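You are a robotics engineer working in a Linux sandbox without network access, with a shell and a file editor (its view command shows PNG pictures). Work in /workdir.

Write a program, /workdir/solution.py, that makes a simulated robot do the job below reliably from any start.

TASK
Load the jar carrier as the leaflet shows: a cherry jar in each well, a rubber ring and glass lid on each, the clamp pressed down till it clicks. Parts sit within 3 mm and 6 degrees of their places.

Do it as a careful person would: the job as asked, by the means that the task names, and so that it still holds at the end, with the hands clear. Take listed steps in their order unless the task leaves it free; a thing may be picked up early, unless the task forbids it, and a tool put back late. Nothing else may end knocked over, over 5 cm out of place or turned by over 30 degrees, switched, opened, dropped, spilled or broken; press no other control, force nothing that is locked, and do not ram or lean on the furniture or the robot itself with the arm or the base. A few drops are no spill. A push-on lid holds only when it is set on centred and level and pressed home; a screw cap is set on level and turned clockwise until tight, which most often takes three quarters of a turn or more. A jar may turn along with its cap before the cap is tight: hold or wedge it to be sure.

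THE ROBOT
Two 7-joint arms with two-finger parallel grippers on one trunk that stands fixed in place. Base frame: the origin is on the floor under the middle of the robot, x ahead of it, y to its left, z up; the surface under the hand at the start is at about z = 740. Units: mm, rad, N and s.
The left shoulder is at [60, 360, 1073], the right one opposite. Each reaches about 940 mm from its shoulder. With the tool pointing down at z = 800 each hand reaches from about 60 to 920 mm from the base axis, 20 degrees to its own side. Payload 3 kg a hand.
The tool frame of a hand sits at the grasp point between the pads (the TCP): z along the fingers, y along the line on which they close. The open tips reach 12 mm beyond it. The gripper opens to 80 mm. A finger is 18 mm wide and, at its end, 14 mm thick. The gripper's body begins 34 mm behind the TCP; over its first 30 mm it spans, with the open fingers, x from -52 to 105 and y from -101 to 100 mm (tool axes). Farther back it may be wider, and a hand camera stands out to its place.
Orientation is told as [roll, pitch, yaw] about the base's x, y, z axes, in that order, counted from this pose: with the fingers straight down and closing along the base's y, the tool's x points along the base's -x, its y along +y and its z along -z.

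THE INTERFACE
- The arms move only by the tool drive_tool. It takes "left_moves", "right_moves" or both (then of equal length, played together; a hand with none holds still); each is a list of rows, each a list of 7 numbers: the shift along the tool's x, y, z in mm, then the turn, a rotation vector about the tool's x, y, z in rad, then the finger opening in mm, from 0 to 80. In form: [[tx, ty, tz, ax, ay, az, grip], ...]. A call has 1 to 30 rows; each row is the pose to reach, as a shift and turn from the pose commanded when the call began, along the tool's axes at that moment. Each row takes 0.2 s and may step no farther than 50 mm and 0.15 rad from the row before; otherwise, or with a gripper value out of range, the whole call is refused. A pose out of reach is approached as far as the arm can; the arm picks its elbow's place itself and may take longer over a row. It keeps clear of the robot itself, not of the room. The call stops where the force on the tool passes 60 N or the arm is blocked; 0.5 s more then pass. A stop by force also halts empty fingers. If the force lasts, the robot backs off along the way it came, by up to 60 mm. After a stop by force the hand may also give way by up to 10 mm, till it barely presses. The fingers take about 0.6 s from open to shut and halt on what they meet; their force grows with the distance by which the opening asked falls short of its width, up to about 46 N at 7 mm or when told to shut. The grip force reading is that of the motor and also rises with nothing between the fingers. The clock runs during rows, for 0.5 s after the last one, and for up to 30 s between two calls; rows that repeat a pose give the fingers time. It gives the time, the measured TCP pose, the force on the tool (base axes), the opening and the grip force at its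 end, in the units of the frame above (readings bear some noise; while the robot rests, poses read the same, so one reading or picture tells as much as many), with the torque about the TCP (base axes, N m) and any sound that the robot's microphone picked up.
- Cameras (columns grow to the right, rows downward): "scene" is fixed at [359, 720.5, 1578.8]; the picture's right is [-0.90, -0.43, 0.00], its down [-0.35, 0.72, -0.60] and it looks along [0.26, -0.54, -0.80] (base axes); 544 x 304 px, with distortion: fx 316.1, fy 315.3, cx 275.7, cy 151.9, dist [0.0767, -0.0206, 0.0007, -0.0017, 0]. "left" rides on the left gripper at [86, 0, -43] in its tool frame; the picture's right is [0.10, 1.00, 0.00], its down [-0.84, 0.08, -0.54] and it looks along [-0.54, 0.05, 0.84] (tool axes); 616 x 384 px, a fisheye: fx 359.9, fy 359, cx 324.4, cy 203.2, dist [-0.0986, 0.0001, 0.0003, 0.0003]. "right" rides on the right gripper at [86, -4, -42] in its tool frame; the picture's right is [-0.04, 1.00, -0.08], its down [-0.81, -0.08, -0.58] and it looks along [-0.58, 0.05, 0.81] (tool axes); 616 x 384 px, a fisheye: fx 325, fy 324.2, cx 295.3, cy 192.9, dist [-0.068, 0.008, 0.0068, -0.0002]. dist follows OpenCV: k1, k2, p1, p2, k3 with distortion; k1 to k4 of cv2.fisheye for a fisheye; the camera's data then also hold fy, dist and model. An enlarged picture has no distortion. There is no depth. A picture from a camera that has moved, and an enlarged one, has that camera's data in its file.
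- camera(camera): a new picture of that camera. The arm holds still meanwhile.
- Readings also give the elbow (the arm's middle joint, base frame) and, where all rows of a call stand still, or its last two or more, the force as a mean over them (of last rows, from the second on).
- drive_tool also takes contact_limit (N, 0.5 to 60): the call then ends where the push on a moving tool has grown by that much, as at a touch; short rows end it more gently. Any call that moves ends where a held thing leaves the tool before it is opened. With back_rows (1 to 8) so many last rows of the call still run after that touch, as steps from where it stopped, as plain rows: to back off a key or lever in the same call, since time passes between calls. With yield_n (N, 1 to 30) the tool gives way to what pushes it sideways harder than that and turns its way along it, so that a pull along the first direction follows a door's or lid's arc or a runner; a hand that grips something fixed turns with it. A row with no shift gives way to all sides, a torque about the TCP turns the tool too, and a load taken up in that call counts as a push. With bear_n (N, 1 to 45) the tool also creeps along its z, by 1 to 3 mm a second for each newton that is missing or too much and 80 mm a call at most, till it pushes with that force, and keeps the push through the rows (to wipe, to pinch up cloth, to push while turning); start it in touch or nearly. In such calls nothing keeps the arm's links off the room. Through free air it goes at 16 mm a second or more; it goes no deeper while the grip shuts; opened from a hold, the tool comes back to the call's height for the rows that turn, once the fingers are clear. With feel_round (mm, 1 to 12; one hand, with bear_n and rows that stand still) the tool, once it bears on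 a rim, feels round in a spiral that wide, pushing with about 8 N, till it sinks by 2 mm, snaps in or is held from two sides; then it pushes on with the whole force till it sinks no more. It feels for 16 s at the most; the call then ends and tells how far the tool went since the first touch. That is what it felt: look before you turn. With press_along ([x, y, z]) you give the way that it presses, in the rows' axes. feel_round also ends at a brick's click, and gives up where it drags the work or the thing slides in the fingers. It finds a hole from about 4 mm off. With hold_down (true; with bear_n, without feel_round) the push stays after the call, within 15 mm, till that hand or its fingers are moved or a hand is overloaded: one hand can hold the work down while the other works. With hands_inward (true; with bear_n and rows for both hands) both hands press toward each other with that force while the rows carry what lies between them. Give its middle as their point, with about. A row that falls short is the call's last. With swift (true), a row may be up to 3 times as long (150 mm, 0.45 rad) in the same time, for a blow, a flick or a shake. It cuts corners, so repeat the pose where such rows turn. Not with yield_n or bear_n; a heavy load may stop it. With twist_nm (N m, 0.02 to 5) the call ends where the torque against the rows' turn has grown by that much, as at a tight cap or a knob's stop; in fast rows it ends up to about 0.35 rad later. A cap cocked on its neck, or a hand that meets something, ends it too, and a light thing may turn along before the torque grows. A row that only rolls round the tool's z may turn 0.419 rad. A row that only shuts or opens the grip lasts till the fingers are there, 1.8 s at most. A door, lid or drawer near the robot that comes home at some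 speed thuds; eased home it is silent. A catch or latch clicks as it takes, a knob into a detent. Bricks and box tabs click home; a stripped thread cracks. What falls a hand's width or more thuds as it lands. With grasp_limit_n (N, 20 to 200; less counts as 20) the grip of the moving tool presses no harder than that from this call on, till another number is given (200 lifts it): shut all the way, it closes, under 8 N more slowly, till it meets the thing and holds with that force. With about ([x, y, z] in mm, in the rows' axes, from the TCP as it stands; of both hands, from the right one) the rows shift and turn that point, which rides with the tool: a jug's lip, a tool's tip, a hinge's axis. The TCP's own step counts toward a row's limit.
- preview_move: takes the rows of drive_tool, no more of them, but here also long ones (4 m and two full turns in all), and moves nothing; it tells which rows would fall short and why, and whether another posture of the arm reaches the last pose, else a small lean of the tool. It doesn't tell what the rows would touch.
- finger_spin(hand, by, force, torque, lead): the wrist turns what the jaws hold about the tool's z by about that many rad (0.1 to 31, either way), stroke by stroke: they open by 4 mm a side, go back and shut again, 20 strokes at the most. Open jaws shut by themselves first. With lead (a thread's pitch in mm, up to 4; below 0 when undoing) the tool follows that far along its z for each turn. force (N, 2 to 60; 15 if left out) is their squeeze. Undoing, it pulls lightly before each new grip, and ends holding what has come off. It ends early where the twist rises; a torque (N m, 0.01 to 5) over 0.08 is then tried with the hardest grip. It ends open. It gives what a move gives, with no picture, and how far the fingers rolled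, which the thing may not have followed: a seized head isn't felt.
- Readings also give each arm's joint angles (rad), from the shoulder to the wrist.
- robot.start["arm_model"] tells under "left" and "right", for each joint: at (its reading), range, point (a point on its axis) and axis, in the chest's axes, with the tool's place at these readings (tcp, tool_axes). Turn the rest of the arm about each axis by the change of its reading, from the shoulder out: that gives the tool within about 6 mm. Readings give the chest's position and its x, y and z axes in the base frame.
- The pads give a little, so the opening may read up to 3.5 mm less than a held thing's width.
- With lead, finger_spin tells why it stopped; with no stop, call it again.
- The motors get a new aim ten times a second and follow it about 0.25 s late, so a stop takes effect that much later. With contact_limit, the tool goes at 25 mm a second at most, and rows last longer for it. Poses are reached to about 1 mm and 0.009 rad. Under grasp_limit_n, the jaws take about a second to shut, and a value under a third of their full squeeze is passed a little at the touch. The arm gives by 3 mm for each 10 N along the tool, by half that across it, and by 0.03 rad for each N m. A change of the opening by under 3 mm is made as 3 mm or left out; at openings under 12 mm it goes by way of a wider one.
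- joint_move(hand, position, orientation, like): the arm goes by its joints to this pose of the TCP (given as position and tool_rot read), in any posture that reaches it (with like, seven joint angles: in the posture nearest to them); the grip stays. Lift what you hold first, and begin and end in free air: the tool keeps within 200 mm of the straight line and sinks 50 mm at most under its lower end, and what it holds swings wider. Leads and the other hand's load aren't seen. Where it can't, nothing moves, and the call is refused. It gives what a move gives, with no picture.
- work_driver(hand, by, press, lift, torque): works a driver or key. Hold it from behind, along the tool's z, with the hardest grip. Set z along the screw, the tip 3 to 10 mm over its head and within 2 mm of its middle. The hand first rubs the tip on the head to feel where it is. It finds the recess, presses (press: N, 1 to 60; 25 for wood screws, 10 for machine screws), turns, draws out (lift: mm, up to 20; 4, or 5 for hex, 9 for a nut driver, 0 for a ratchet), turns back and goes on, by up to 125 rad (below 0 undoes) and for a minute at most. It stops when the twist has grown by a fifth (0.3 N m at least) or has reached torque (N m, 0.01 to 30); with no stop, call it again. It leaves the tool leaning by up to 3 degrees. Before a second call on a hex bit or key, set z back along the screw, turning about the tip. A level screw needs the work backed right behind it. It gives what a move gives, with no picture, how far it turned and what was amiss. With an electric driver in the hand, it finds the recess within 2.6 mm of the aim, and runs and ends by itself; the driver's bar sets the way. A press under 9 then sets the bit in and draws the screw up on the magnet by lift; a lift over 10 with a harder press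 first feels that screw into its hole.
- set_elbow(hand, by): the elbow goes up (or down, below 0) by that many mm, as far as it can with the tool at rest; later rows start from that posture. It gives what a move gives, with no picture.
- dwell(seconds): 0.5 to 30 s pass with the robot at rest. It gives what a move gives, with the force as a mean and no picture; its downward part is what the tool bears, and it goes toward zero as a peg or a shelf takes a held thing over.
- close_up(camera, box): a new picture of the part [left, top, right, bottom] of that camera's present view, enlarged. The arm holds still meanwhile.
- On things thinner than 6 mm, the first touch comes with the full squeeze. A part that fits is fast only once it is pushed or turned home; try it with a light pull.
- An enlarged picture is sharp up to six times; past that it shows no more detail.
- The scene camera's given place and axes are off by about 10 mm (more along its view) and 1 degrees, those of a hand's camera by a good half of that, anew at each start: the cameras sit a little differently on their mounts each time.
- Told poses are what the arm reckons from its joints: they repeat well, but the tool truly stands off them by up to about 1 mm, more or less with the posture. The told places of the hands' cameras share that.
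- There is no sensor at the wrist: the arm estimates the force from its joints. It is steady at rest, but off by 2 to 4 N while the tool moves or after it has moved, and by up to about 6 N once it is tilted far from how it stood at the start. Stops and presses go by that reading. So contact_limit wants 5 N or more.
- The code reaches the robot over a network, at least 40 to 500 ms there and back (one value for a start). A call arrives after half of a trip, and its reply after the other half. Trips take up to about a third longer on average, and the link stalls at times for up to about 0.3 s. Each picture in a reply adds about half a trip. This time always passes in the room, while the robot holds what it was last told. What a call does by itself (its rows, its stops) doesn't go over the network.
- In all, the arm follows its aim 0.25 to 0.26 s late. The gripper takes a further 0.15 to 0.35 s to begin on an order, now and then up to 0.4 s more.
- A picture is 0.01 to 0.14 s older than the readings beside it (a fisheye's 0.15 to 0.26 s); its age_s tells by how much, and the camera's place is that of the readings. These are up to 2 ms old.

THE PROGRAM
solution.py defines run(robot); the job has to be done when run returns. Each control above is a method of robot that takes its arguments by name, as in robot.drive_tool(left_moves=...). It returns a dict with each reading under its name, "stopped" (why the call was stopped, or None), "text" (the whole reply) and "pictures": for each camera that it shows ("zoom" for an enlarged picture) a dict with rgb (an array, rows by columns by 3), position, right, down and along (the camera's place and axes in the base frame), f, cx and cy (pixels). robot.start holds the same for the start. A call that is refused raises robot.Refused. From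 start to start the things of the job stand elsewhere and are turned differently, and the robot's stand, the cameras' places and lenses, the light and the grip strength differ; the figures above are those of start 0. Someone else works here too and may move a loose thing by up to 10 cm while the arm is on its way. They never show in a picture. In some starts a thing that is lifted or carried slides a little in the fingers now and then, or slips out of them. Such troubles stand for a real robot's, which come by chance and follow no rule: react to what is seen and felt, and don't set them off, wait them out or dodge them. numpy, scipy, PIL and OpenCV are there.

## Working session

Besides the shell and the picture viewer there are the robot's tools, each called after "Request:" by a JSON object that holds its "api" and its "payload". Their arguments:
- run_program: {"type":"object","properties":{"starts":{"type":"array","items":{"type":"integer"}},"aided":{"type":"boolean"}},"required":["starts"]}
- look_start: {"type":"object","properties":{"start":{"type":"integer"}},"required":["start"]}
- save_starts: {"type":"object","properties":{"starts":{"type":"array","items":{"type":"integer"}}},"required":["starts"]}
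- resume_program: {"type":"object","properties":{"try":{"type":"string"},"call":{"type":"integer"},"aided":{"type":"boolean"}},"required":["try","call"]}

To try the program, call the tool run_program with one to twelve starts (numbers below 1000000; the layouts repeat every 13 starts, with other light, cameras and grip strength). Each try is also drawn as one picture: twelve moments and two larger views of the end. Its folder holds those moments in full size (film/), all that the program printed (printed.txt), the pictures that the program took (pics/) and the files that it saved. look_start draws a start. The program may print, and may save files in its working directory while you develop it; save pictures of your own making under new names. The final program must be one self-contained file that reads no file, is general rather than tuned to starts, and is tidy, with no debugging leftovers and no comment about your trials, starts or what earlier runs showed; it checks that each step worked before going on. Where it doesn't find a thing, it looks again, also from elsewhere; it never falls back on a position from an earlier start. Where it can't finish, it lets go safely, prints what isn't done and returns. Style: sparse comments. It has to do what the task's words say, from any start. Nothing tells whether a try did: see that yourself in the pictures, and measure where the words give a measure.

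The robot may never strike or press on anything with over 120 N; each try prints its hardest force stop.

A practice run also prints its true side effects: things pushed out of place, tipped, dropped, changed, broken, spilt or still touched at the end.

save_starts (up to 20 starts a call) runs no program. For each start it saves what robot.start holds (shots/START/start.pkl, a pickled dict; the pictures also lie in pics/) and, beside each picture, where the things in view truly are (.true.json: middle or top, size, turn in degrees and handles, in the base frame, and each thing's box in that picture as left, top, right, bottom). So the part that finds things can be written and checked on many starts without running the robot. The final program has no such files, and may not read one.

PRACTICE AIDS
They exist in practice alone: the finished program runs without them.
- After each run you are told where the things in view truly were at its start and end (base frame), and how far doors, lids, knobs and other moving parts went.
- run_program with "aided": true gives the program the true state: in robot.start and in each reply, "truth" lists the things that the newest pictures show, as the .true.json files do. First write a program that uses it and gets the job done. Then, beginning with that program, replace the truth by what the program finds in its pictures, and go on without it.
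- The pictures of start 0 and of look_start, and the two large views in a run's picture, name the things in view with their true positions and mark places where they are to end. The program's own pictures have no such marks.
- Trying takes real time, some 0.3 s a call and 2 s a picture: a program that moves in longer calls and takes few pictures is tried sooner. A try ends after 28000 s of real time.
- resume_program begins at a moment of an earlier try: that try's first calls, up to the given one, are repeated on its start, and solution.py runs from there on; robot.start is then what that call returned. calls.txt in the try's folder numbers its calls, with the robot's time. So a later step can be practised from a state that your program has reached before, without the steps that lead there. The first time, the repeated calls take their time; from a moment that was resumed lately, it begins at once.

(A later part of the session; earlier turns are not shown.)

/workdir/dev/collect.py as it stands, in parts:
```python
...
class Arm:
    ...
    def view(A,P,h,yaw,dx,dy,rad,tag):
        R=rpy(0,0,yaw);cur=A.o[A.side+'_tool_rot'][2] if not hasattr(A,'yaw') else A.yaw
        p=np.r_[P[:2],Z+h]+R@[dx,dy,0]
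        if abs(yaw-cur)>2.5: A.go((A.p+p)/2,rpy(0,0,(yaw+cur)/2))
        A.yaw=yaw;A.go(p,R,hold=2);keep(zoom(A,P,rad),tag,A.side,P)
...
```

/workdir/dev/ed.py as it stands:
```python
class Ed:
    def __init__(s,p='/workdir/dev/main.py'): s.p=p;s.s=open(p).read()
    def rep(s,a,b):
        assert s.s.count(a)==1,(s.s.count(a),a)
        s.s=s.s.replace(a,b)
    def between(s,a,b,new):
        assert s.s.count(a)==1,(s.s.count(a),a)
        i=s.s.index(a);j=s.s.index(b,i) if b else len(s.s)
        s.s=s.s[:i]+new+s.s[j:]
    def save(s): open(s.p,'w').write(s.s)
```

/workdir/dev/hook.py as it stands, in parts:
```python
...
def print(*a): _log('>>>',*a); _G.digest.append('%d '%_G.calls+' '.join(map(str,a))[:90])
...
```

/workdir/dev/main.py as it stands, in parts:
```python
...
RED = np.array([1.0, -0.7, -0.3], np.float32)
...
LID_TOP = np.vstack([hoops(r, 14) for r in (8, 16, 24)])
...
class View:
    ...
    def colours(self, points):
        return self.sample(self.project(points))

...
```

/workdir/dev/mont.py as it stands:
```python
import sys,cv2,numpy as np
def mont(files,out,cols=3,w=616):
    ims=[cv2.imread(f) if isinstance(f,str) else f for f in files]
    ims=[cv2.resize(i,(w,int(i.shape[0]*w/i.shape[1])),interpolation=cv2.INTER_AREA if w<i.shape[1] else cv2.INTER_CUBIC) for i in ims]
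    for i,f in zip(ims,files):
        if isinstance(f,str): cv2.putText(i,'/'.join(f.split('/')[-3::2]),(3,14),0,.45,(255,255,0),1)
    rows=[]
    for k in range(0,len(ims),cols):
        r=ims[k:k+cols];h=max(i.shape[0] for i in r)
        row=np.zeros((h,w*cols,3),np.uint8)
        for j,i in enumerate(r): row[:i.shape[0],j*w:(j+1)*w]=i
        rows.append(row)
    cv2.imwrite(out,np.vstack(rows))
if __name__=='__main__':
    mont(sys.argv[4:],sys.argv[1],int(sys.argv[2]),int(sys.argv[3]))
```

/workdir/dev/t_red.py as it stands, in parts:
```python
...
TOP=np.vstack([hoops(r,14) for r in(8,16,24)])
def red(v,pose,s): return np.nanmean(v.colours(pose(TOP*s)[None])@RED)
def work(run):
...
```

```bash
cd /workdir; P=runs/036_start5005/pics; python dev/mont.py pics/m5005.png 4 380 $P/385_zoom.png $P/393_zoom.png $P/394_zoom.png $P/399_zoom.png $P/403_zoom.png $P/406_zoom.png $P/413_zoom.png $P/439_zoom.png; python - <<'E'
import cv2,numpy as np
for n in(381,385,399,403,406,439,512):
    im=cv2.imread('/workdir/runs/036_start5005/pics/%d_zoom.png'%n)[...,::-1].astype(float);h,w=im.shape[:2]
    c=im[h//2-60:h//2+60,w//2-60:w//2+60];print(n,c.mean((0,1)).round(),(np.log(c+12)@[1,-.7,-.3]).mean().round(2))
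E
```

```text
381 [89. 23.  6.] 1.31
385 [122.  98.  76.] 0.26
399 [141. 117.  91.] 0.24
403 [123.  95.  72.] 0.32
406 [145. 119.  92.] 0.25
439 [146. 120.  93.] 0.25
512 [135. 111.  86.] 0.24
```

View /workdir/pics/m5005.png

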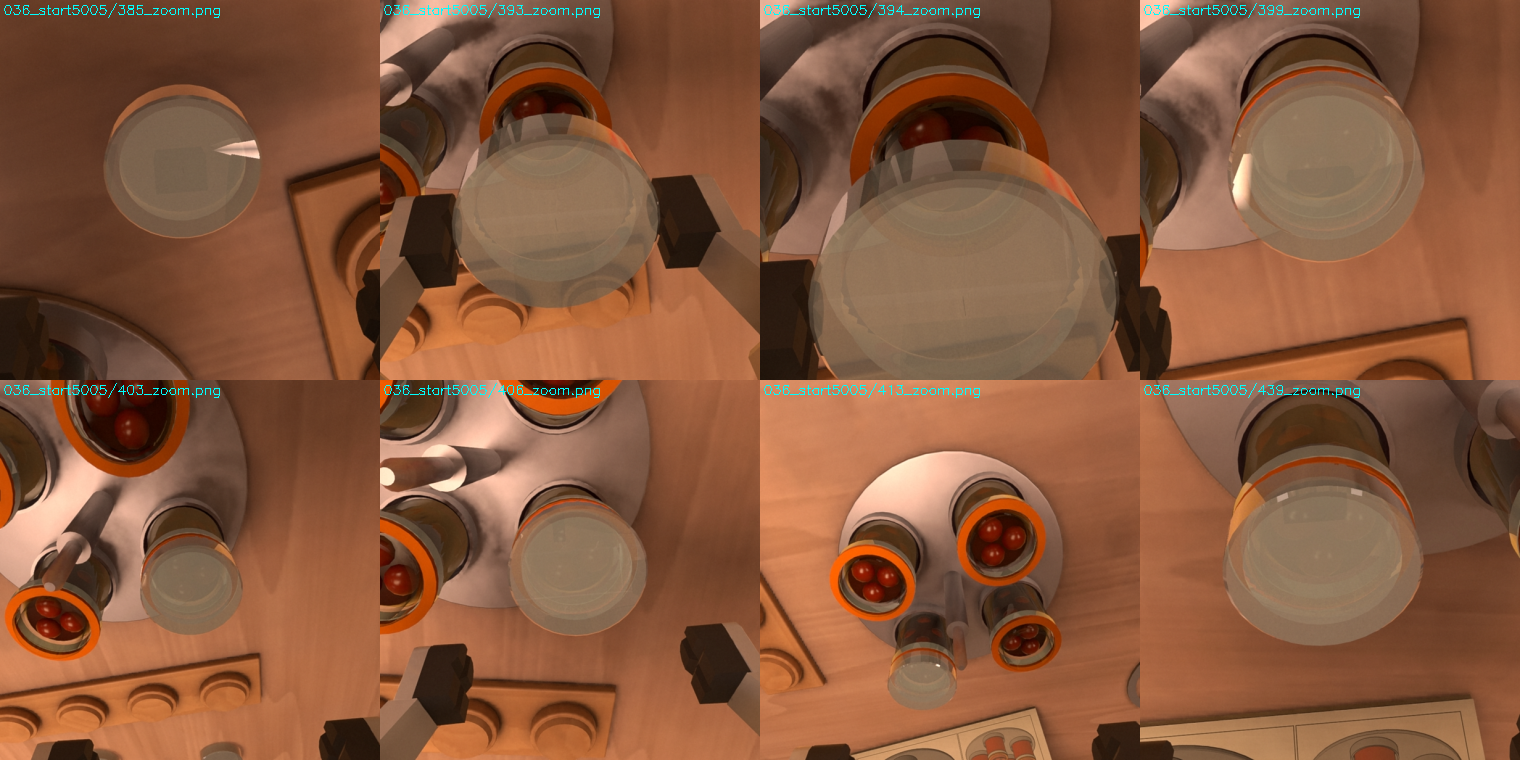

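```bash
cd /workdir/dev; sed -e 's/return np.nanmean(v.colours/return np.nanstd(v.colours/' -e "/O=pickle.load(open('seated.pkl'/,\$d" t_red.py > t_red2.py; cat >> t_red2.py <<'E'
    for n in('table','lidded'): print(sorted([(round(float(x[3]),3),x[1],x[2]) for x in O if x[0]==n])[-4:])
E
timeout 575 python t_red2.py; python - <<'E'
import cv2,numpy as np
for n,c,r in((399,(1325-1140,165),80),(439,(1325-1140,565-380),75)):
    im=cv2.GaussianBlur(cv2.imread('/workdir/runs/036_start5005/pics/%d_zoom.png'%n)[...,::-1].astype(float),(0,0),1);k=im.shape[1]/380
    y,x=np.indices(im.shape[:2]);m=np.hypot(x-c[0]*k,y-c[1]*k)<r*k;print(n,(np.log(im+12)@[1,-.7,-.3])[m].std())
E
```

```text
lidded 255 red [2.  2.3 4.  5.6 8.3] q [63.4 90.3 95.4 97.2 97.7] sits&q>.6 0
no lid 305 red [18.7 25.1 37.8 50.7 57.8] q [28.8 43.1 52.6 60.1 65.3] sits&q>.6 1
no lid low 305 red [27.4 29.7 39.1 50.5 54.8] q [42.4 63.3 86.9 89.1 95.9] sits&q>.6 0
no ring 282 red [ 7.8 19.6 32.1 44.8 49.4] q [ 2.2 33.9 37.8 40.6 44.4] sits&q>.6 0
table 322 red [ 1.5  1.6  2.3  3.7 38.5] q [60.2 97.2 98.9 98.9 99.4] sits&q>.6 0
[(0.04, '019_start104', 319), (0.044, '023_start114', 285), (0.047, '019_start101', 257), (0.385, '020_start4', 488)]
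[(0.063, '019_start111', 270), (0.063, '019_start111', 287), (0.068, '012_start9', 486), (0.083, '012_start9', 588)]
399 0.027923196909988478
439 0.020104921632412953
```

```bash
cd /workdir/dev; python - <<'E'
from ed import Ed
e=Ed()
e.rep('''has much the outline of a lid, but shows red."""''','''has much the outline of a lid, but not its even colour."""''')
e.rep('''np.nanmean(view.colours(found.pose(LID_TOP[None] * found.scale)) @ RED) < 0.25''','''np.nanstd(view.colours(found.pose(LID_TOP[None] * found.scale)) @ RED) < 0.14''')
e.save()
E
python -c "import main"; cd ..; n=$(grep -n camera runs/036_start5016/calls.txt | sed -n 9p | cut -d: -f1); sed -n "$((n-42)),$((n))p" runs/036_start5016/calls.txt | awk '{printf "%s:%s:%s ", $1,$2,substr($4,1,5)}'; echo; ls runs/036_start5016/pics | grep png | sed 's/.png//;s/_zoom//;s/_right/R/;s/_left/L/' | tr '\n' ' ' | cut -c250-640
```

```text
235:478.8:drive 236:484.7:drive 237:485.6:drive 238:487.4:drive 239:488.4:drive 240:492.4:drive 241:492.5:close 242:492.7:close 243:494.5:drive 244:498.1:drive 245:499.3:drive 246:500.7:drive 247:500.8:close 248:502.6:drive 249:506.3:drive 250:508.9:joint 251:510.9:joint 252:514.6:drive 253:514.7:close 254:517.6:drive 255:523.2:drive 256:524.2:drive 257:526.0:drive 258:527.0:drive 259:530.0:drive 260:530.1:close 261:535.4:drive 262:536.9:drive 263:538.2:drive 264:540.0:drive 265:542.1:drive 266:542.1:close 267:547.5:drive 268:548.9:drive 269:550.3:drive 270:552.5:drive 271:556.3:drive 272:558.4:joint 273:560.9:joint 274:564.7:drive 275:564.8:close 276:568.7:drive 277:568.8:camer 
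73 281 282 287 294 301 308 317 320R 322R 324R 326R 330L 332L 334L 336L 341 348 349 355 361 374 379R 381R 383R 386R 391L 393L 395L 397L 402 410 411 416 419 426 427 433 438 441 444 453 454 461 
```

```bash
cd /workdir; cp dev/main.py dev/main_v6.py; cp dev/main.py solution.py; python -c "import solution"
```

```text
(no output)
```

Request:
{"api": "run_program", "payload": {"starts": [5005,61101,61102,61103,61104,61105,61106,61107,61108,61109,61110,61111]}}

```text
start 5005: the program ran to its end; ended at 965 s after 464 calls; force stops 0; side effects: none; picture: runs/037_start5005/film.png
truly, at the start (base frame, mm): jar carrier middle [717.0, 199.0, 800.0], turned -82.0 degrees; cherry jar middle [516.0, 208.0, 775.0], turned -97.0 degrees; rubber ring middle [497.0, -17.0, 746.0], turned -39.0 degrees; glass lid middle [758.0, -131.0, 746.0], turned -152.0 degrees; cherry jar middle [557.0, 378.0, 775.0], turned 20.0 degrees; rubber ring middle [867.0, 145.0, 741.0], turned 7.0 degrees; glass lid middle [603.0, -104.0, 746.0], turned 91.0 degrees; cherry jar middle [663.0, 451.0, 775.0], turned -78.0 degrees; rubber ring middle [531.0, -204.0, 741.0], turned 127.0 degrees; glass lid middle [841.0, 70.0, 746.0], turned 96.0 degrees; cherry jar middle [630.0, 551.0, 775.0], turned -97.0 degrees; rubber ring middle [692.0, -260.0, 741.0], turned 86.0 degrees; glass lid middle [789.0, -250.0, 746.0], turned 124.0 degrees; lid clamp middle [902.0, 448.0, 753.0], turned 75.0 degrees; ring stand middle [665.0, 4.0, 751.0], turned -91.0 degrees
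truly, at the end (base frame, mm): jar carrier middle [718.0, 199.0, 800.0], turned -82.0 degrees; cherry jar middle [768.0, 162.0, 780.0], turned -120.0 degrees; rubber ring middle [754.0, 248.0, 807.0], turned -16.0 degrees; glass lid middle [681.0, 150.0, 815.0], turned 36.0 degrees; cherry jar middle [755.0, 248.0, 780.0], turned -107.0 degrees; rubber ring middle [768.0, 162.0, 807.0], turned 172.0 degrees; glass lid middle [755.0, 248.0, 815.0], turned 99.0 degrees; cherry jar middle [681.0, 150.0, 780.0], turned -146.0 degrees; rubber ring middle [681.0, 150.0, 807.0], turned -124.0 degrees; glass lid middle [768.0, 162.0, 815.0], turned -166.0 degrees; cherry jar middle [671.0, 236.0, 780.0], turned -30.0 degrees; rubber ring middle [671.0, 237.0, 807.0], turned 79.0 degrees; glass lid middle [670.0, 237.0, 815.0], turned 132.0 degrees; lid clamp middle [718.0, 199.0, 837.0], turned -172.0 degrees
Setback: the jar is not where it was
Setback: the clamp is not in the fingers
The carrier is loaded and the clamp has clicked.

start 61101: the program ran to its end; ended at 925 s after 387 calls; force stops 0; side effects: none; picture: runs/037_start61101/film.png
truly, at the start (base frame, mm): jar carrier middle [513.0, 199.0, 804.0], turned -69.0 degrees; cherry jar middle [359.0, 371.0, 778.0], turned 95.0 degrees; rubber ring middle [362.0, -38.0, 742.0], turned -117.0 degrees; glass lid middle [349.0, 177.0, 748.0], turned -72.0 degrees; cherry jar middle [316.0, 470.0, 778.0], turned 139.0 degrees; rubber ring middle [442.0, -109.0, 742.0], turned 60.0 degrees; glass lid middle [561.0, -206.0, 748.0], turned 16.0 degrees; cherry jar middle [687.0, 276.0, 778.0], turned -162.0 degrees; rubber ring middle [751.0, -20.0, 742.0], turned -157.0 degrees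; glass lid middle [730.0, -129.0, 748.0], turned -97.0 degrees; cherry jar middle [551.0, 407.0, 778.0], turned -86.0 degrees; rubber ring middle [911.0, -178.0, 742.0], turned -48.0 degrees; glass lid middle [527.0, -117.0, 748.0], turned 68.0 degrees; lid clamp middle [545.0, 551.0, 755.0], turned -88.0 degrees; ring stand middle [531.0, 13.0, 751.0], turned -80.0 degrees; leaflet middle [833.0, 324.0, 870.0], turned -81.0 degrees
truly, at the end (base frame, mm): jar carrier middle [513.0, 199.0, 804.0], turned -69.0 degrees; cherry jar middle [488.0, 140.0, 783.0], turned -9.0 degrees; rubber ring middle [573.0, 173.0, 812.0], turned -113.0 degrees; glass lid middle [573.0, 173.0, 821.0], turned -51.0 degrees; cherry jar middle [455.0, 225.0, 783.0], turned -35.0 degrees; rubber ring middle [538.0, 257.0, 812.0], turned 37.0 degrees; glass lid middle [455.0, 226.0, 821.0], turned 22.0 degrees; cherry jar middle [573.0, 173.0, 783.0], turned -141.0 degrees; rubber ring middle [488.0, 140.0, 812.0], turned -50.0 degrees; glass lid middle [488.0, 141.0, 821.0], turned -76.0 degrees; cherry jar middle [539.0, 258.0, 783.0], turned 176.0 degrees; rubber ring middle [455.0, 225.0, 812.0], turned -73.0 degrees; glass lid middle [538.0, 257.0, 821.0], turned 64.0 degrees; lid clamp middle [513.0, 199.0, 843.0], turned -158.0 degrees
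Setback: the ring is not in the fingers
The carrier is loaded and the clamp has clicked.

start 61102: the program ran to its end; ended at 736 s after 346 calls; force stops 0; side effects: none; picture: runs/037_start61102/film.png
truly, at the start (base frame, mm): jar carrier middle [575.0, 301.0, 794.0], turned -87.0 degrees; cherry jar middle [339.0, 418.0, 768.0], turned -157.0 degrees; rubber ring middle [543.0, -166.0, 735.0], turned 180.0 degrees; glass lid middle [405.0, 193.0, 740.0], turned -90.0 degrees; cherry jar middle [368.0, 628.0, 768.0], turned -18.0 degrees; rubber ring middle [735.0, -123.0, 735.0], turned -13.0 degrees; glass lid middle [507.0, -104.0, 740.0], turned -170.0 degrees; cherry jar middle [421.0, 474.0, 768.0], turned -52.0 degrees; rubber ring middle [636.0, -184.0, 735.0], turned -131.0 degrees; glass lid middle [660.0, 19.0, 740.0], turned 64.0 degrees; cherry jar middle [364.0, 320.0, 768.0], turned 96.0 degrees; rubber ring middle [860.0, -30.0, 735.0], turned -24.0 degrees; glass lid middle [501.0, -15.0, 740.0], turned 19.0 degrees; lid clamp middle [558.0, 540.0, 747.0], turned -78.0 degrees; ring stand middle [527.0, 103.0, 744.0], turned -71.0 degrees
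truly, at the end (base frame, mm): jar carrier middle [575.0, 301.0, 794.0], turned -87.0 degrees; cherry jar middle [534.0, 255.0, 773.0], turned 20.0 degrees; rubber ring middle [534.0, 256.0, 801.0], turned 180.0 degrees; glass lid middle [622.0, 259.0, 809.0], turned -87.0 degrees; cherry jar middle [530.0, 342.0, 773.0], turned 29.0 degrees; rubber ring middle [615.0, 347.0, 801.0], turned -5.0 degrees; glass lid middle [530.0, 341.0, 809.0], turned -137.0 degrees; cherry jar middle [615.0, 347.0, 773.0], turned -19.0 degrees; rubber ring middle [530.0, 341.0, 801.0], turned -146.0 degrees; glass lid middle [615.0, 348.0, 809.0], turned 67.0 degrees; cherry jar middle [621.0, 260.0, 773.0], turned 85.0 degrees; rubber ring middle [622.0, 260.0, 801.0], turned -161.0 degrees; glass lid middle [534.0, 255.0, 809.0], turned -22.0 degrees; lid clamp middle [575.0, 301.0, 831.0], turned -87.0 degrees
The carrier is loaded and the clamp has clicked.

start 61103: the program ran to its end; ended at 602 s after 307 calls; force stops 0; side effects: none; picture: runs/037_start61103/film.png
truly, at the start (base frame, mm): jar carrier middle [622.0, 296.0, 793.0], turned 1.0 degrees; cherry jar middle [433.0, 382.0, 767.0], turned -132.0 degrees; rubber ring middle [415.0, 301.0, 732.0], turned -146.0 degrees; glass lid middle [458.0, -17.0, 737.0], turned -6.0 degrees; cherry jar middle [470.0, 518.0, 767.0], turned -109.0 degrees; rubber ring middle [767.0, -5.0, 732.0], turned -26.0 degrees; glass lid middle [386.0, 13.0, 737.0], turned 13.0 degrees; cherry jar middle [429.0, 681.0, 767.0], turned 25.0 degrees; rubber ring middle [505.0, -186.0, 732.0], turned 78.0 degrees; glass lid middle [542.0, 1.0, 737.0], turned -145.0 degrees; cherry jar middle [524.0,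 704.0, 767.0], turned -164.0 degrees; rubber ring middle [402.0, 205.0, 732.0], turned 146.0 degrees; glass lid middle [623.0, -58.0, 737.0], turned 135.0 degrees; lid clamp middle [696.0, 575.0, 745.0], turned 106.0 degrees; ring stand middle [554.0, 115.0, 741.0], turned 97.0 degrees; leaflet middle [883.0, 310.0, 864.0], turned -87.0 degrees
truly, at the end (base frame, mm): jar carrier middle [621.0, 296.0, 793.0], turned 1.0 degrees; cherry jar middle [667.0, 252.0, 772.0], turned -72.0 degrees; rubber ring middle [668.0, 252.0, 800.0], turned -130.0 degrees; glass lid middle [665.0, 342.0, 809.0], turned -5.0 degrees; cherry jar middle [666.0, 341.0, 772.0], turned -123.0 degrees; rubber ring middle [578.0, 250.0, 800.0], turned 5.0 degrees; glass lid middle [577.0, 339.0, 809.0], turned -1.0 degrees; cherry jar middle [577.0, 339.0, 772.0], turned -34.0 degrees; rubber ring middle [577.0, 339.0, 800.0], turned 63.0 degrees; glass lid middle [667.0, 252.0, 809.0], turned -113.0 degrees; cherry jar middle [578.0, 250.0, 772.0], turned -44.0 degrees; rubber ring middle [665.0, 342.0, 800.0], turned -169.0 degrees; glass lid middle [578.0, 250.0, 809.0], turned 136.0 degrees; lid clamp middle [621.0, 296.0, 831.0], turned 91.0 degrees
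The carrier is loaded and the clamp has clicked.

start 61104: the program ran to its end; ended at 870 s after 401 calls; force stops 0; side effects: none; picture: runs/037_start61104/film.png
truly, at the start (base frame, mm): jar carrier middle [516.0, 239.0, 803.0], turned -83.0 degrees; cherry jar middle [322.0, 365.0, 778.0], turned 159.0 degrees; rubber ring middle [548.0, -60.0, 743.0], turned -13.0 degrees; glass lid middle [389.0, 111.0, 749.0], turned 60.0 degrees; cherry jar middle [388.0, 441.0, 778.0], turned 7.0 degrees; rubber ring middle [860.0, -23.0, 743.0], turned 64.0 degrees; glass lid middle [544.0, -166.0, 749.0], turned -144.0 degrees; cherry jar middle [322.0, 577.0, 778.0], turned -4.0 degrees; rubber ring middle [669.0, -104.0, 743.0], turned 138.0 degrees; glass lid middle [454.0, -42.0, 749.0], turned 157.0 degrees; cherry jar middle [657.0, 438.0, 778.0], turned -21.0 degrees; rubber ring middle [330.0, 220.0, 743.0], turned 68.0 degrees; glass lid middle [715.0, 82.0, 749.0], turned -162.0 degrees; lid clamp middle [481.0, 581.0, 756.0], turned 172.0 degrees; ring stand middle [519.0, 53.0, 752.0], turned 101.0 degrees; leaflet middle [870.0, 302.0, 865.0], turned -76.0 degrees
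truly, at the end (base frame, mm): jar carrier middle [548.0, 292.0, 803.0], turned -83.0 degrees; cherry jar middle [510.0, 242.0, 783.0], turned -3.0 degrees; rubber ring middle [587.0, 341.0, 810.0], turned -22.0 degrees; glass lid middle [596.0, 254.0, 819.0], turned 52.0 degrees; cherry jar middle [587.0, 341.0, 783.0], turned -90.0 degrees; rubber ring middle [499.0, 329.0, 810.0], turned 6.0 degrees; glass lid middle [499.0, 330.0, 819.0], turned -137.0 degrees; cherry jar middle [499.0, 329.0, 783.0], turned 49.0 degrees; rubber ring middle [510.0, 241.0, 810.0], turned 146.0 degrees; glass lid middle [510.0, 241.0, 819.0], turned -122.0 degrees; cherry jar middle [597.0, 253.0, 783.0], turned -14.0 degrees; rubber ring middle [596.0, 254.0, 810.0], turned 74.0 degrees; glass lid middle [587.0, 341.0, 819.0], turned -80.0 degrees; lid clamp middle [548.0, 292.0, 841.0], turned 97.0 degrees
Setback: the lid is not in the fingers
The carrier is loaded and the clamp has clicked.

start 61105: the program ran to its end; ended at 609 s after 308 calls; force stops 0; side effects: none; picture: runs/037_start61105/film.png
truly, at the start (base frame, mm): jar carrier middle [582.0, 362.0, 810.0], turned -99.0 degrees; cherry jar middle [408.0, 399.0, 783.0], turned -3.0 degrees; rubber ring middle [347.0, 42.0, 746.0], turned 42.0 degrees; glass lid middle [391.0, 252.0, 752.0], turned 117.0 degrees; cherry jar middle [295.0, 561.0, 783.0], turned 158.0 degrees; rubber ring middle [480.0, -204.0, 746.0], turned -49.0 degrees; glass lid middle [462.0, -78.0, 752.0], turned -90.0 degrees; cherry jar middle [424.0, 510.0, 783.0], turned -33.0 degrees; rubber ring middle [577.0, 24.0, 746.0], turned 66.0 degrees; glass lid middle [554.0, -101.0, 752.0], turned -45.0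 degrees; cherry jar middle [363.0, 661.0, 783.0], turned -67.0 degrees; rubber ring middle [764.0, 124.0, 746.0], turned 102.0 degrees; glass lid middle [688.0, 23.0, 752.0], turned 98.0 degrees; lid clamp middle [534.0, 697.0, 760.0], turned 89.0 degrees; ring stand middle [534.0, 166.0, 757.0], turned -72.0 degrees; leaflet middle [849.0, 425.0, 880.0], turned -81.0 degrees
truly, at the end (base frame, mm): jar carrier middle [582.0, 362.0, 810.0], turned -99.0 degrees; cherry jar middle [636.0, 401.0, 788.0], turned 33.0 degrees; rubber ring middle [543.0, 415.0, 818.0], turned 19.0 degrees; glass lid middle [636.0, 402.0, 827.0], turned 93.0 degrees; cherry jar middle [543.0, 415.0, 788.0], turned -136.0 degrees; rubber ring middle [529.0, 322.0, 818.0], turned -60.0 degrees; glass lid middle [543.0, 415.0, 827.0], turned -24.0 degrees; cherry jar middle [621.0, 310.0, 788.0], turned -11.0 degrees; rubber ring middle [621.0, 311.0, 818.0], turned 28.0 degrees; glass lid middle [529.0, 322.0, 827.0], turned -54.0 degrees; cherry jar middle [529.0, 322.0, 788.0], turned -1.0 degrees; rubber ring middle [636.0, 402.0, 818.0], turned 138.0 degrees; glass lid middle [621.0, 311.0, 827.0], turned 90.0 degrees; lid clamp middle [582.0, 362.0, 850.0], turned 81.0 degrees
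The carrier is loaded and the clamp has clicked.

start 61106: the program ran to its end; ended at 636 s after 325 calls; force stops 0; side effects: none; picture: runs/037_start61106/film.png
truly, at the start (base frame, mm): jar carrier middle [499.0, 311.0, 805.0], turned -94.0 degrees; cherry jar middle [439.0, 473.0, 779.0], turned -155.0 degrees; rubber ring middle [390.0, -10.0, 744.0], turned -179.0 degrees; glass lid middle [340.0, 242.0, 750.0], turned -23.0 degrees; cherry jar middle [287.0, 571.0, 779.0], turned 30.0 degrees; rubber ring middle [694.0, 160.0, 744.0], turned -149.0 degrees; glass lid middle [450.0, -144.0, 750.0], turned 105.0 degrees; cherry jar middle [375.0, 579.0, 779.0], turned 101.0 degrees; rubber ring middle [761.0, 91.0, 744.0], turned 88.0 degrees; glass lid middle [506.0, 0.0, 750.0], turned -139.0 degrees; cherry jar middle [323.0, 351.0, 779.0], turned 82.0 degrees; rubber ring middle [650.0, 433.0, 744.0], turned -148.0 degrees; glass lid middle [615.0, 0.0, 750.0], turned -58.0 degrees; lid clamp middle [603.0, 575.0, 757.0], turned -68.0 degrees; ring stand middle [506.0, 112.0, 753.0], turned -74.0 degrees
truly, at the end (base frame, mm): jar carrier middle [499.0, 311.0, 805.0], turned -94.0 degrees; cherry jar middle [548.0, 353.0, 784.0], turned -129.0 degrees; rubber ring middle [458.0, 359.0, 813.0], turned -110.0 degrees; glass lid middle [548.0, 353.0, 821.0], turned -73.0 degrees; cherry jar middle [452.0, 269.0, 784.0], turned 86.0 degrees; rubber ring middle [541.0, 263.0, 813.0], turned -154.0 degrees; glass lid middle [453.0, 269.0, 821.0], turned 99.0 degrees; cherry jar middle [458.0, 359.0, 784.0], turned -159.0 degrees; rubber ring middle [452.0, 269.0, 813.0], turned 129.0 degrees; glass lid middle [542.0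, 264.0, 821.0], turned -114.0 degrees; cherry jar middle [541.0, 264.0, 784.0], turned 3.0 degrees; rubber ring middle [548.0, 353.0, 813.0], turned -123.0 degrees; glass lid middle [457.0, 359.0, 821.0], turned -78.0 degrees; lid clamp middle [499.0, 311.0, 844.0], turned -94.0 degrees
The carrier is loaded and the clamp has clicked.

start 61107: the program ran to its end; ended at 824 s after 385 calls; force stops 0; side effects: none; picture: runs/037_start61107/film.png
truly, at the start (base frame, mm): jar carrier middle [686.0, 149.0, 796.0], turned -99.0 degrees; cherry jar middle [511.0, 238.0, 769.0], turned -55.0 degrees; rubber ring middle [826.0, -25.0, 732.0], turned 172.0 degrees; glass lid middle [665.0, -276.0, 738.0], turned -23.0 degrees; cherry jar middle [522.0, 376.0, 769.0], turned 118.0 degrees; rubber ring middle [760.0, -110.0, 732.0], turned -80.0 degrees; glass lid middle [482.0, -119.0, 738.0], turned -64.0 degrees; cherry jar middle [636.0, 355.0, 769.0], turned -84.0 degrees; rubber ring middle [717.0, -206.0, 732.0], turned -141.0 degrees; glass lid middle [656.0, -116.0, 738.0], turned -106.0 degrees; cherry jar middle [555.0, 508.0, 769.0], turned 40.0 degrees; rubber ring middle [842.0, -197.0, 732.0], turned -126.0 degrees; glass lid middle [568.0, -239.0, 738.0], turned 99.0 degrees; lid clamp middle [889.0, 432.0, 745.0], turned 2.0 degrees; ring stand middle [630.0, -11.0, 742.0], turned -94.0 degrees
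truly, at the end (base frame, mm): jar carrier middle [686.0, 149.0, 796.0], turned -99.0 degrees; cherry jar middle [740.0, 187.0, 774.0], turned -65.0 degrees; rubber ring middle [740.0, 188.0, 804.0], turned -173.0 degrees; glass lid middle [631.0, 110.0, 813.0], turned -17.0 degrees; cherry jar middle [646.0, 203.0, 774.0], turned 109.0 degrees; rubber ring middle [726.0, 95.0, 804.0], turned -125.0 degrees; glass lid middle [726.0, 95.0, 813.0], turned -13.0 degrees; cherry jar middle [726.0, 94.0, 774.0], turned -82.0 degrees; rubber ring middle [646.0, 203.0, 804.0], turned 16.0 degrees; glass lid middle [740.0, 188.0, 813.0], turned -147.0 degrees; cherry jar middle [632.0, 110.0, 774.0], turned 112.0 degrees; rubber ring middle [631.0, 110.0, 804.0], turned -123.0 degrees; glass lid middle [646.0, 202.0, 813.0], turned -72.0 degrees; lid clamp middle [686.0, 149.0, 836.0], turned -9.0 degrees
Setback: the jar is not in the fingers
The carrier is loaded and the clamp has clicked.

start 61108: the program ran to its end; ended at 763 s after 352 calls; force stops 0; side effects: none; picture: runs/037_start61108/film.png
truly, at the start (base frame, mm): jar carrier middle [532.0, 331.0, 792.0], turned -78.0 degrees; cherry jar middle [451.0, 765.0, 768.0], turned 62.0 degrees; rubber ring middle [573.0, 76.0, 736.0], turned -147.0 degrees; glass lid middle [448.0, 27.0, 741.0], turned -92.0 degrees; cherry jar middle [354.0, 325.0, 768.0], turned -151.0 degrees; rubber ring middle [720.0, 294.0, 736.0], turned 101.0 degrees; glass lid middle [468.0, -80.0, 741.0], turned 169.0 degrees; cherry jar middle [442.0, 595.0, 768.0], turned -101.0 degrees; rubber ring middle [625.0, -68.0, 736.0], turned -27.0 degrees; glass lid middle [676.0, -1.0, 741.0], turned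 6.0 degrees; cherry jar middle [401.0, 504.0, 768.0], turned 77.0 degrees; rubber ring middle [861.0, 37.0, 736.0], turned 24.0 degrees; glass lid middle [657.0, 75.0, 741.0], turned 134.0 degrees; lid clamp middle [638.0, 549.0, 747.0], turned -41.0 degrees; ring stand middle [517.0, 171.0, 746.0], turned -82.0 degrees
truly, at the end (base frame, mm): jar carrier middle [532.0, 331.0, 792.0], turned -78.0 degrees; cherry jar middle [484.0, 362.0, 773.0], turned 60.0 degrees; rubber ring middle [564.0, 380.0, 799.0], turned 163.0 degrees; glass lid middle [564.0, 380.0, 806.0], turned -79.0 degrees; cherry jar middle [582.0, 299.0, 773.0], turned -167.0 degrees; rubber ring middle [582.0, 299.0, 799.0], turned 70.0 degrees; glass lid middle [484.0, 361.0, 806.0], turned 167.0 degrees; cherry jar middle [502.0, 282.0, 773.0], turned -13.0 degrees; rubber ring middle [502.0, 283.0, 799.0], turned 1.0 degrees; glass lid middle [502.0, 282.0, 806.0], turned 4.0 degrees; cherry jar middle [564.0, 380.0, 773.0], turned -19.0 degrees; rubber ring middle [484.0, 362.0, 799.0], turned 135.0 degrees; glass lid middle [581.0, 298.0, 806.0], turned 131.0 degrees; lid clamp middle [532.0, 331.0, 827.0], turned 13.0 degrees
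Setback: the jar is not in the fingers
The carrier is loaded and the clamp has clicked.

start 61109: the program ran to its end; ended at 729 s after 357 calls; force stops 0; side effects: none; picture: runs/037_start61109/film.png
truly, at the start (base frame, mm): jar carrier middle [741.0, 218.0, 803.0], turned -88.0 degrees; cherry jar middle [502.0, 355.0, 777.0], turned -80.0 degrees; rubber ring middle [504.0, 248.0, 743.0], turned 36.0 degrees; glass lid middle [575.0, -96.0, 748.0], turned -59.0 degrees; cherry jar middle [460.0, 527.0, 777.0], turned -77.0 degrees; rubber ring middle [517.0, 165.0, 743.0], turned -152.0 degrees; glass lid middle [544.0, -167.0, 748.0], turned -168.0 degrees; cherry jar middle [573.0, 440.0, 777.0], turned -20.0 degrees; rubber ring middle [849.0, -212.0, 743.0], turned 18.0 degrees; glass lid middle [683.0, -274.0, 748.0], turned -86.0 degrees; cherry jar middle [634.0, 601.0, 777.0], turned -106.0 degrees; rubber ring middle [859.0, 10.0, 743.0], turned -174.0 degrees; glass lid middle [687.0, -99.0, 748.0], turned -96.0 degrees; lid clamp middle [755.0, 476.0, 755.0], turned -77.0 degrees; ring stand middle [655.0, 3.0, 752.0], turned -88.0 degrees
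truly, at the end (base frame, mm): jar carrier middle [741.0, 219.0, 803.0], turned -88.0 degrees; cherry jar middle [784.0, 265.0, 782.0], turned -92.0 degrees; rubber ring middle [784.0, 265.0, 810.0], turned -23.0 degrees; glass lid middle [785.0, 265.0, 819.0], turned -70.0 degrees; cherry jar middle [695.0, 261.0, 782.0], turned -165.0 degrees; rubber ring middle [788.0, 176.0, 810.0], turned -166.0 degrees; glass lid middle [698.0, 173.0, 819.0], turned 44.0 degrees; cherry jar middle [788.0, 176.0, 782.0], turned 42.0 degrees; rubber ring middle [695.0, 261.0, 810.0], turned 6.0 degrees; glass lid middle [695.0, 261.0, 819.0], turned -84.0 degrees; cherry jar middle [698.0, 173.0, 782.0], turned 16.0 degrees; rubber ring middle [698.0, 173.0, 810.0], turned -121.0 degrees; glass lid middle [788.0, 177.0, 819.0], turned -49.0 degrees; lid clamp middle [741.0, 219.0, 841.0], turned -88.0 degrees
The carrier is loaded and the clamp has clicked.

start 61110: the program ran to its end; ended at 719 s after 313 calls; force stops 0; side effects: none; picture: runs/037_start61110/film.png
truly, at the start (base frame, mm): jar carrier middle [750.0, 64.0, 808.0], turned -19.0 degrees; cherry jar middle [809.0, 411.0, 783.0], turned -154.0 degrees; rubber ring middle [499.0, -152.0, 749.0], turned 55.0 degrees; glass lid middle [564.0, -196.0, 754.0], turned 157.0 degrees; cherry jar middle [569.0, 189.0, 783.0], turned -13.0 degrees; rubber ring middle [600.0, -405.0, 749.0], turned 44.0 degrees; glass lid middle [449.0, -251.0, 754.0], turned -15.0 degrees; cherry jar middle [558.0, 105.0, 783.0], turned -129.0 degrees; rubber ring middle [734.0, -430.0, 749.0], turned -63.0 degrees; glass lid middle [555.0, 34.0, 754.0], turned -126.0 degrees; cherry jar middle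 [712.0, 220.0, 783.0], turned -23.0 degrees; rubber ring middle [831.0, -354.0, 749.0], turned -108.0 degrees; glass lid middle [848.0, -175.0, 754.0], turned -3.0 degrees; lid clamp middle [813.0, 264.0, 761.0], turned -102.0 degrees; ring stand middle [605.0, -77.0, 758.0], turned -100.0 degrees
truly, at the end (base frame, mm): jar carrier middle [754.0, 64.0, 808.0], turned -19.0 degrees; cherry jar middle [699.0, 37.0, 788.0], turned -128.0 degrees; rubber ring middle [809.0, 91.0, 815.0], turned 127.0 degrees; glass lid middle [726.0, 120.0, 824.0], turned 169.0 degrees; cherry jar middle [726.0, 119.0, 788.0], turned 59.0 degrees; rubber ring middle [726.0, 119.0, 815.0], turned -156.0 degrees; glass lid middle [700.0, 36.0, 824.0], turned 11.0 degrees; cherry jar middle [780.0, 9.0, 788.0], turned 167.0 degrees; rubber ring middle [699.0, 36.0, 815.0], turned -114.0 degrees; glass lid middle [809.0, 91.0, 824.0], turned -115.0 degrees; cherry jar middle [809.0, 91.0, 788.0], turned -41.0 degrees; rubber ring middle [780.0, 9.0, 815.0], turned -155.0 degrees; glass lid middle [780.0, 9.0, 824.0], turned -6.0 degrees; lid clamp middle [754.0, 64.0, 845.0], turned -109.0 degrees
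The carrier is loaded and the clamp has clicked.

start 61111: the program ran to its end; ended at 739 s after 352 calls; force stops 0; side effects: none; picture: runs/037_start61111/film.png
truly, at the start (base frame, mm): jar carrier middle [668.0, 144.0, 812.0], turned -77.0 degrees; cherry jar middle [462.0, 360.0, 786.0], turned -145.0 degrees; rubber ring middle [678.0, -269.0, 751.0], turned 142.0 degrees; glass lid middle [502.0, 105.0, 757.0], turned -51.0 degrees; cherry jar middle [463.0, 246.0, 786.0], turned -40.0 degrees; rubber ring middle [666.0, -143.0, 751.0], turned -116.0 degrees; glass lid middle [433.0, -178.0, 757.0], turned -80.0 degrees; cherry jar middle [577.0, 323.0, 786.0], turned 75.0 degrees; rubber ring middle [846.0, -130.0, 751.0], turned 114.0 degrees; glass lid middle [549.0, -160.0, 757.0], turned -39.0 degrees; cherry jar middle [505.0, 481.0, 786.0], turned 51.0 degrees; rubber ring middle [829.0, -219.0, 751.0], turned 167.0 degrees; glass lid middle [499.0, -342.0, 757.0], turned 134.0 degrees; lid clamp middle [674.0, 490.0, 764.0], turned 23.0 degrees; ring stand middle [520.0, -22.0, 760.0], turned -101.0 degrees; leaflet middle [940.0, 163.0, 893.0], turned -91.0 degrees
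truly, at the end (base frame, mm): jar carrier middle [669.0, 144.0, 812.0], turned -77.0 degrees; cherry jar middle [636.0, 91.0, 791.0], turned -28.0 degrees; rubber ring middle [615.0, 178.0, 819.0], turned -82.0 degrees; glass lid middle [722.0, 111.0, 828.0], turned -39.0 degrees; cherry jar middle [703.0, 198.0, 791.0], turned -131.0 degrees; rubber ring middle [722.0, 111.0, 819.0], turned -48.0 degrees; glass lid middle [635.0, 91.0, 828.0], turned -96.0 degrees; cherry jar middle [722.0, 111.0, 791.0], turned 72.0 degrees; rubber ring middle [702.0, 197.0, 819.0], turned 109.0 degrees; glass lid middle [702.0, 197.0, 828.0], turned -101.0 degrees; cherry jar middle [615.0, 178.0, 791.0], turned -10.0 degrees; rubber ring middle [636.0, 91.0, 819.0], turned -136.0 degrees; glass lid middle [614.0, 178.0, 828.0], turned 162.0 degrees; lid clamp middle [669.0, 144.0, 850.0], turned 13.0 degrees
The carrier is loaded and the clamp has clicked.
```

```bash
cd /workdir && cmp dev/main.py solution.py && echo same && wc -l solution.py && ls runs | tail -15 && grep -n "open(\|truth\|imwrite\|\.save(" solution.py; grep -n "#" solution.py | head -60
```

```text
same
1242 solution.py
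036_start5015
036_start5016
036_start5017
037_start5005
037_start61101
037_start61102
037_start61103
037_start61104
037_start61105
037_start61106
037_start61107
037_start61108
037_start61109
037_start61110
037_start61111
567:    def open(self, opening):
828:                arm.open(24)
859:        arm.open(80)
899:        arm.open(45)
902:            arm.open(0)
904:            arm.open(45)
955:                arm.open(self.opening(part.kind, 16))
1022:        arm.open(self.opening(kind, 12))
1060:        arm.open(self.opening(kind, 10))
1079:        arm.open(16)
1127:        arm.open(0)
1159:        way.arm.open(self.opening(kind, 10))
1198:                arm.open(max(arm.width + 6, 16))
1224:                        arm.open(arm.width + 10)
14:# Geometry
83:# The parts, in mm from the middle of their foot, for a carrier 200 mm across
141:# Colour at that height on the inside radii and not on the outside ones, with the least telling contrast.
175:# Vision
178:POINTS_ALIKE = 10  # so many neighbouring edge points count as one measurement
380:# Arms
386:# A held part: the tool's pose in the part's frame.
389:SLIDE = 18.0  # how far a part may slide down in the fingers
598:# The job
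617:    # What stands where
681:    # Planning
784:    # Moving
820:    # Getting the bearings
921:    # Handling one part
993:            if found.quality > 0.7 and arm.pose.tilt() > 0.1:  # upright pads centre a ring by its wall
1137:    # The whole job
```

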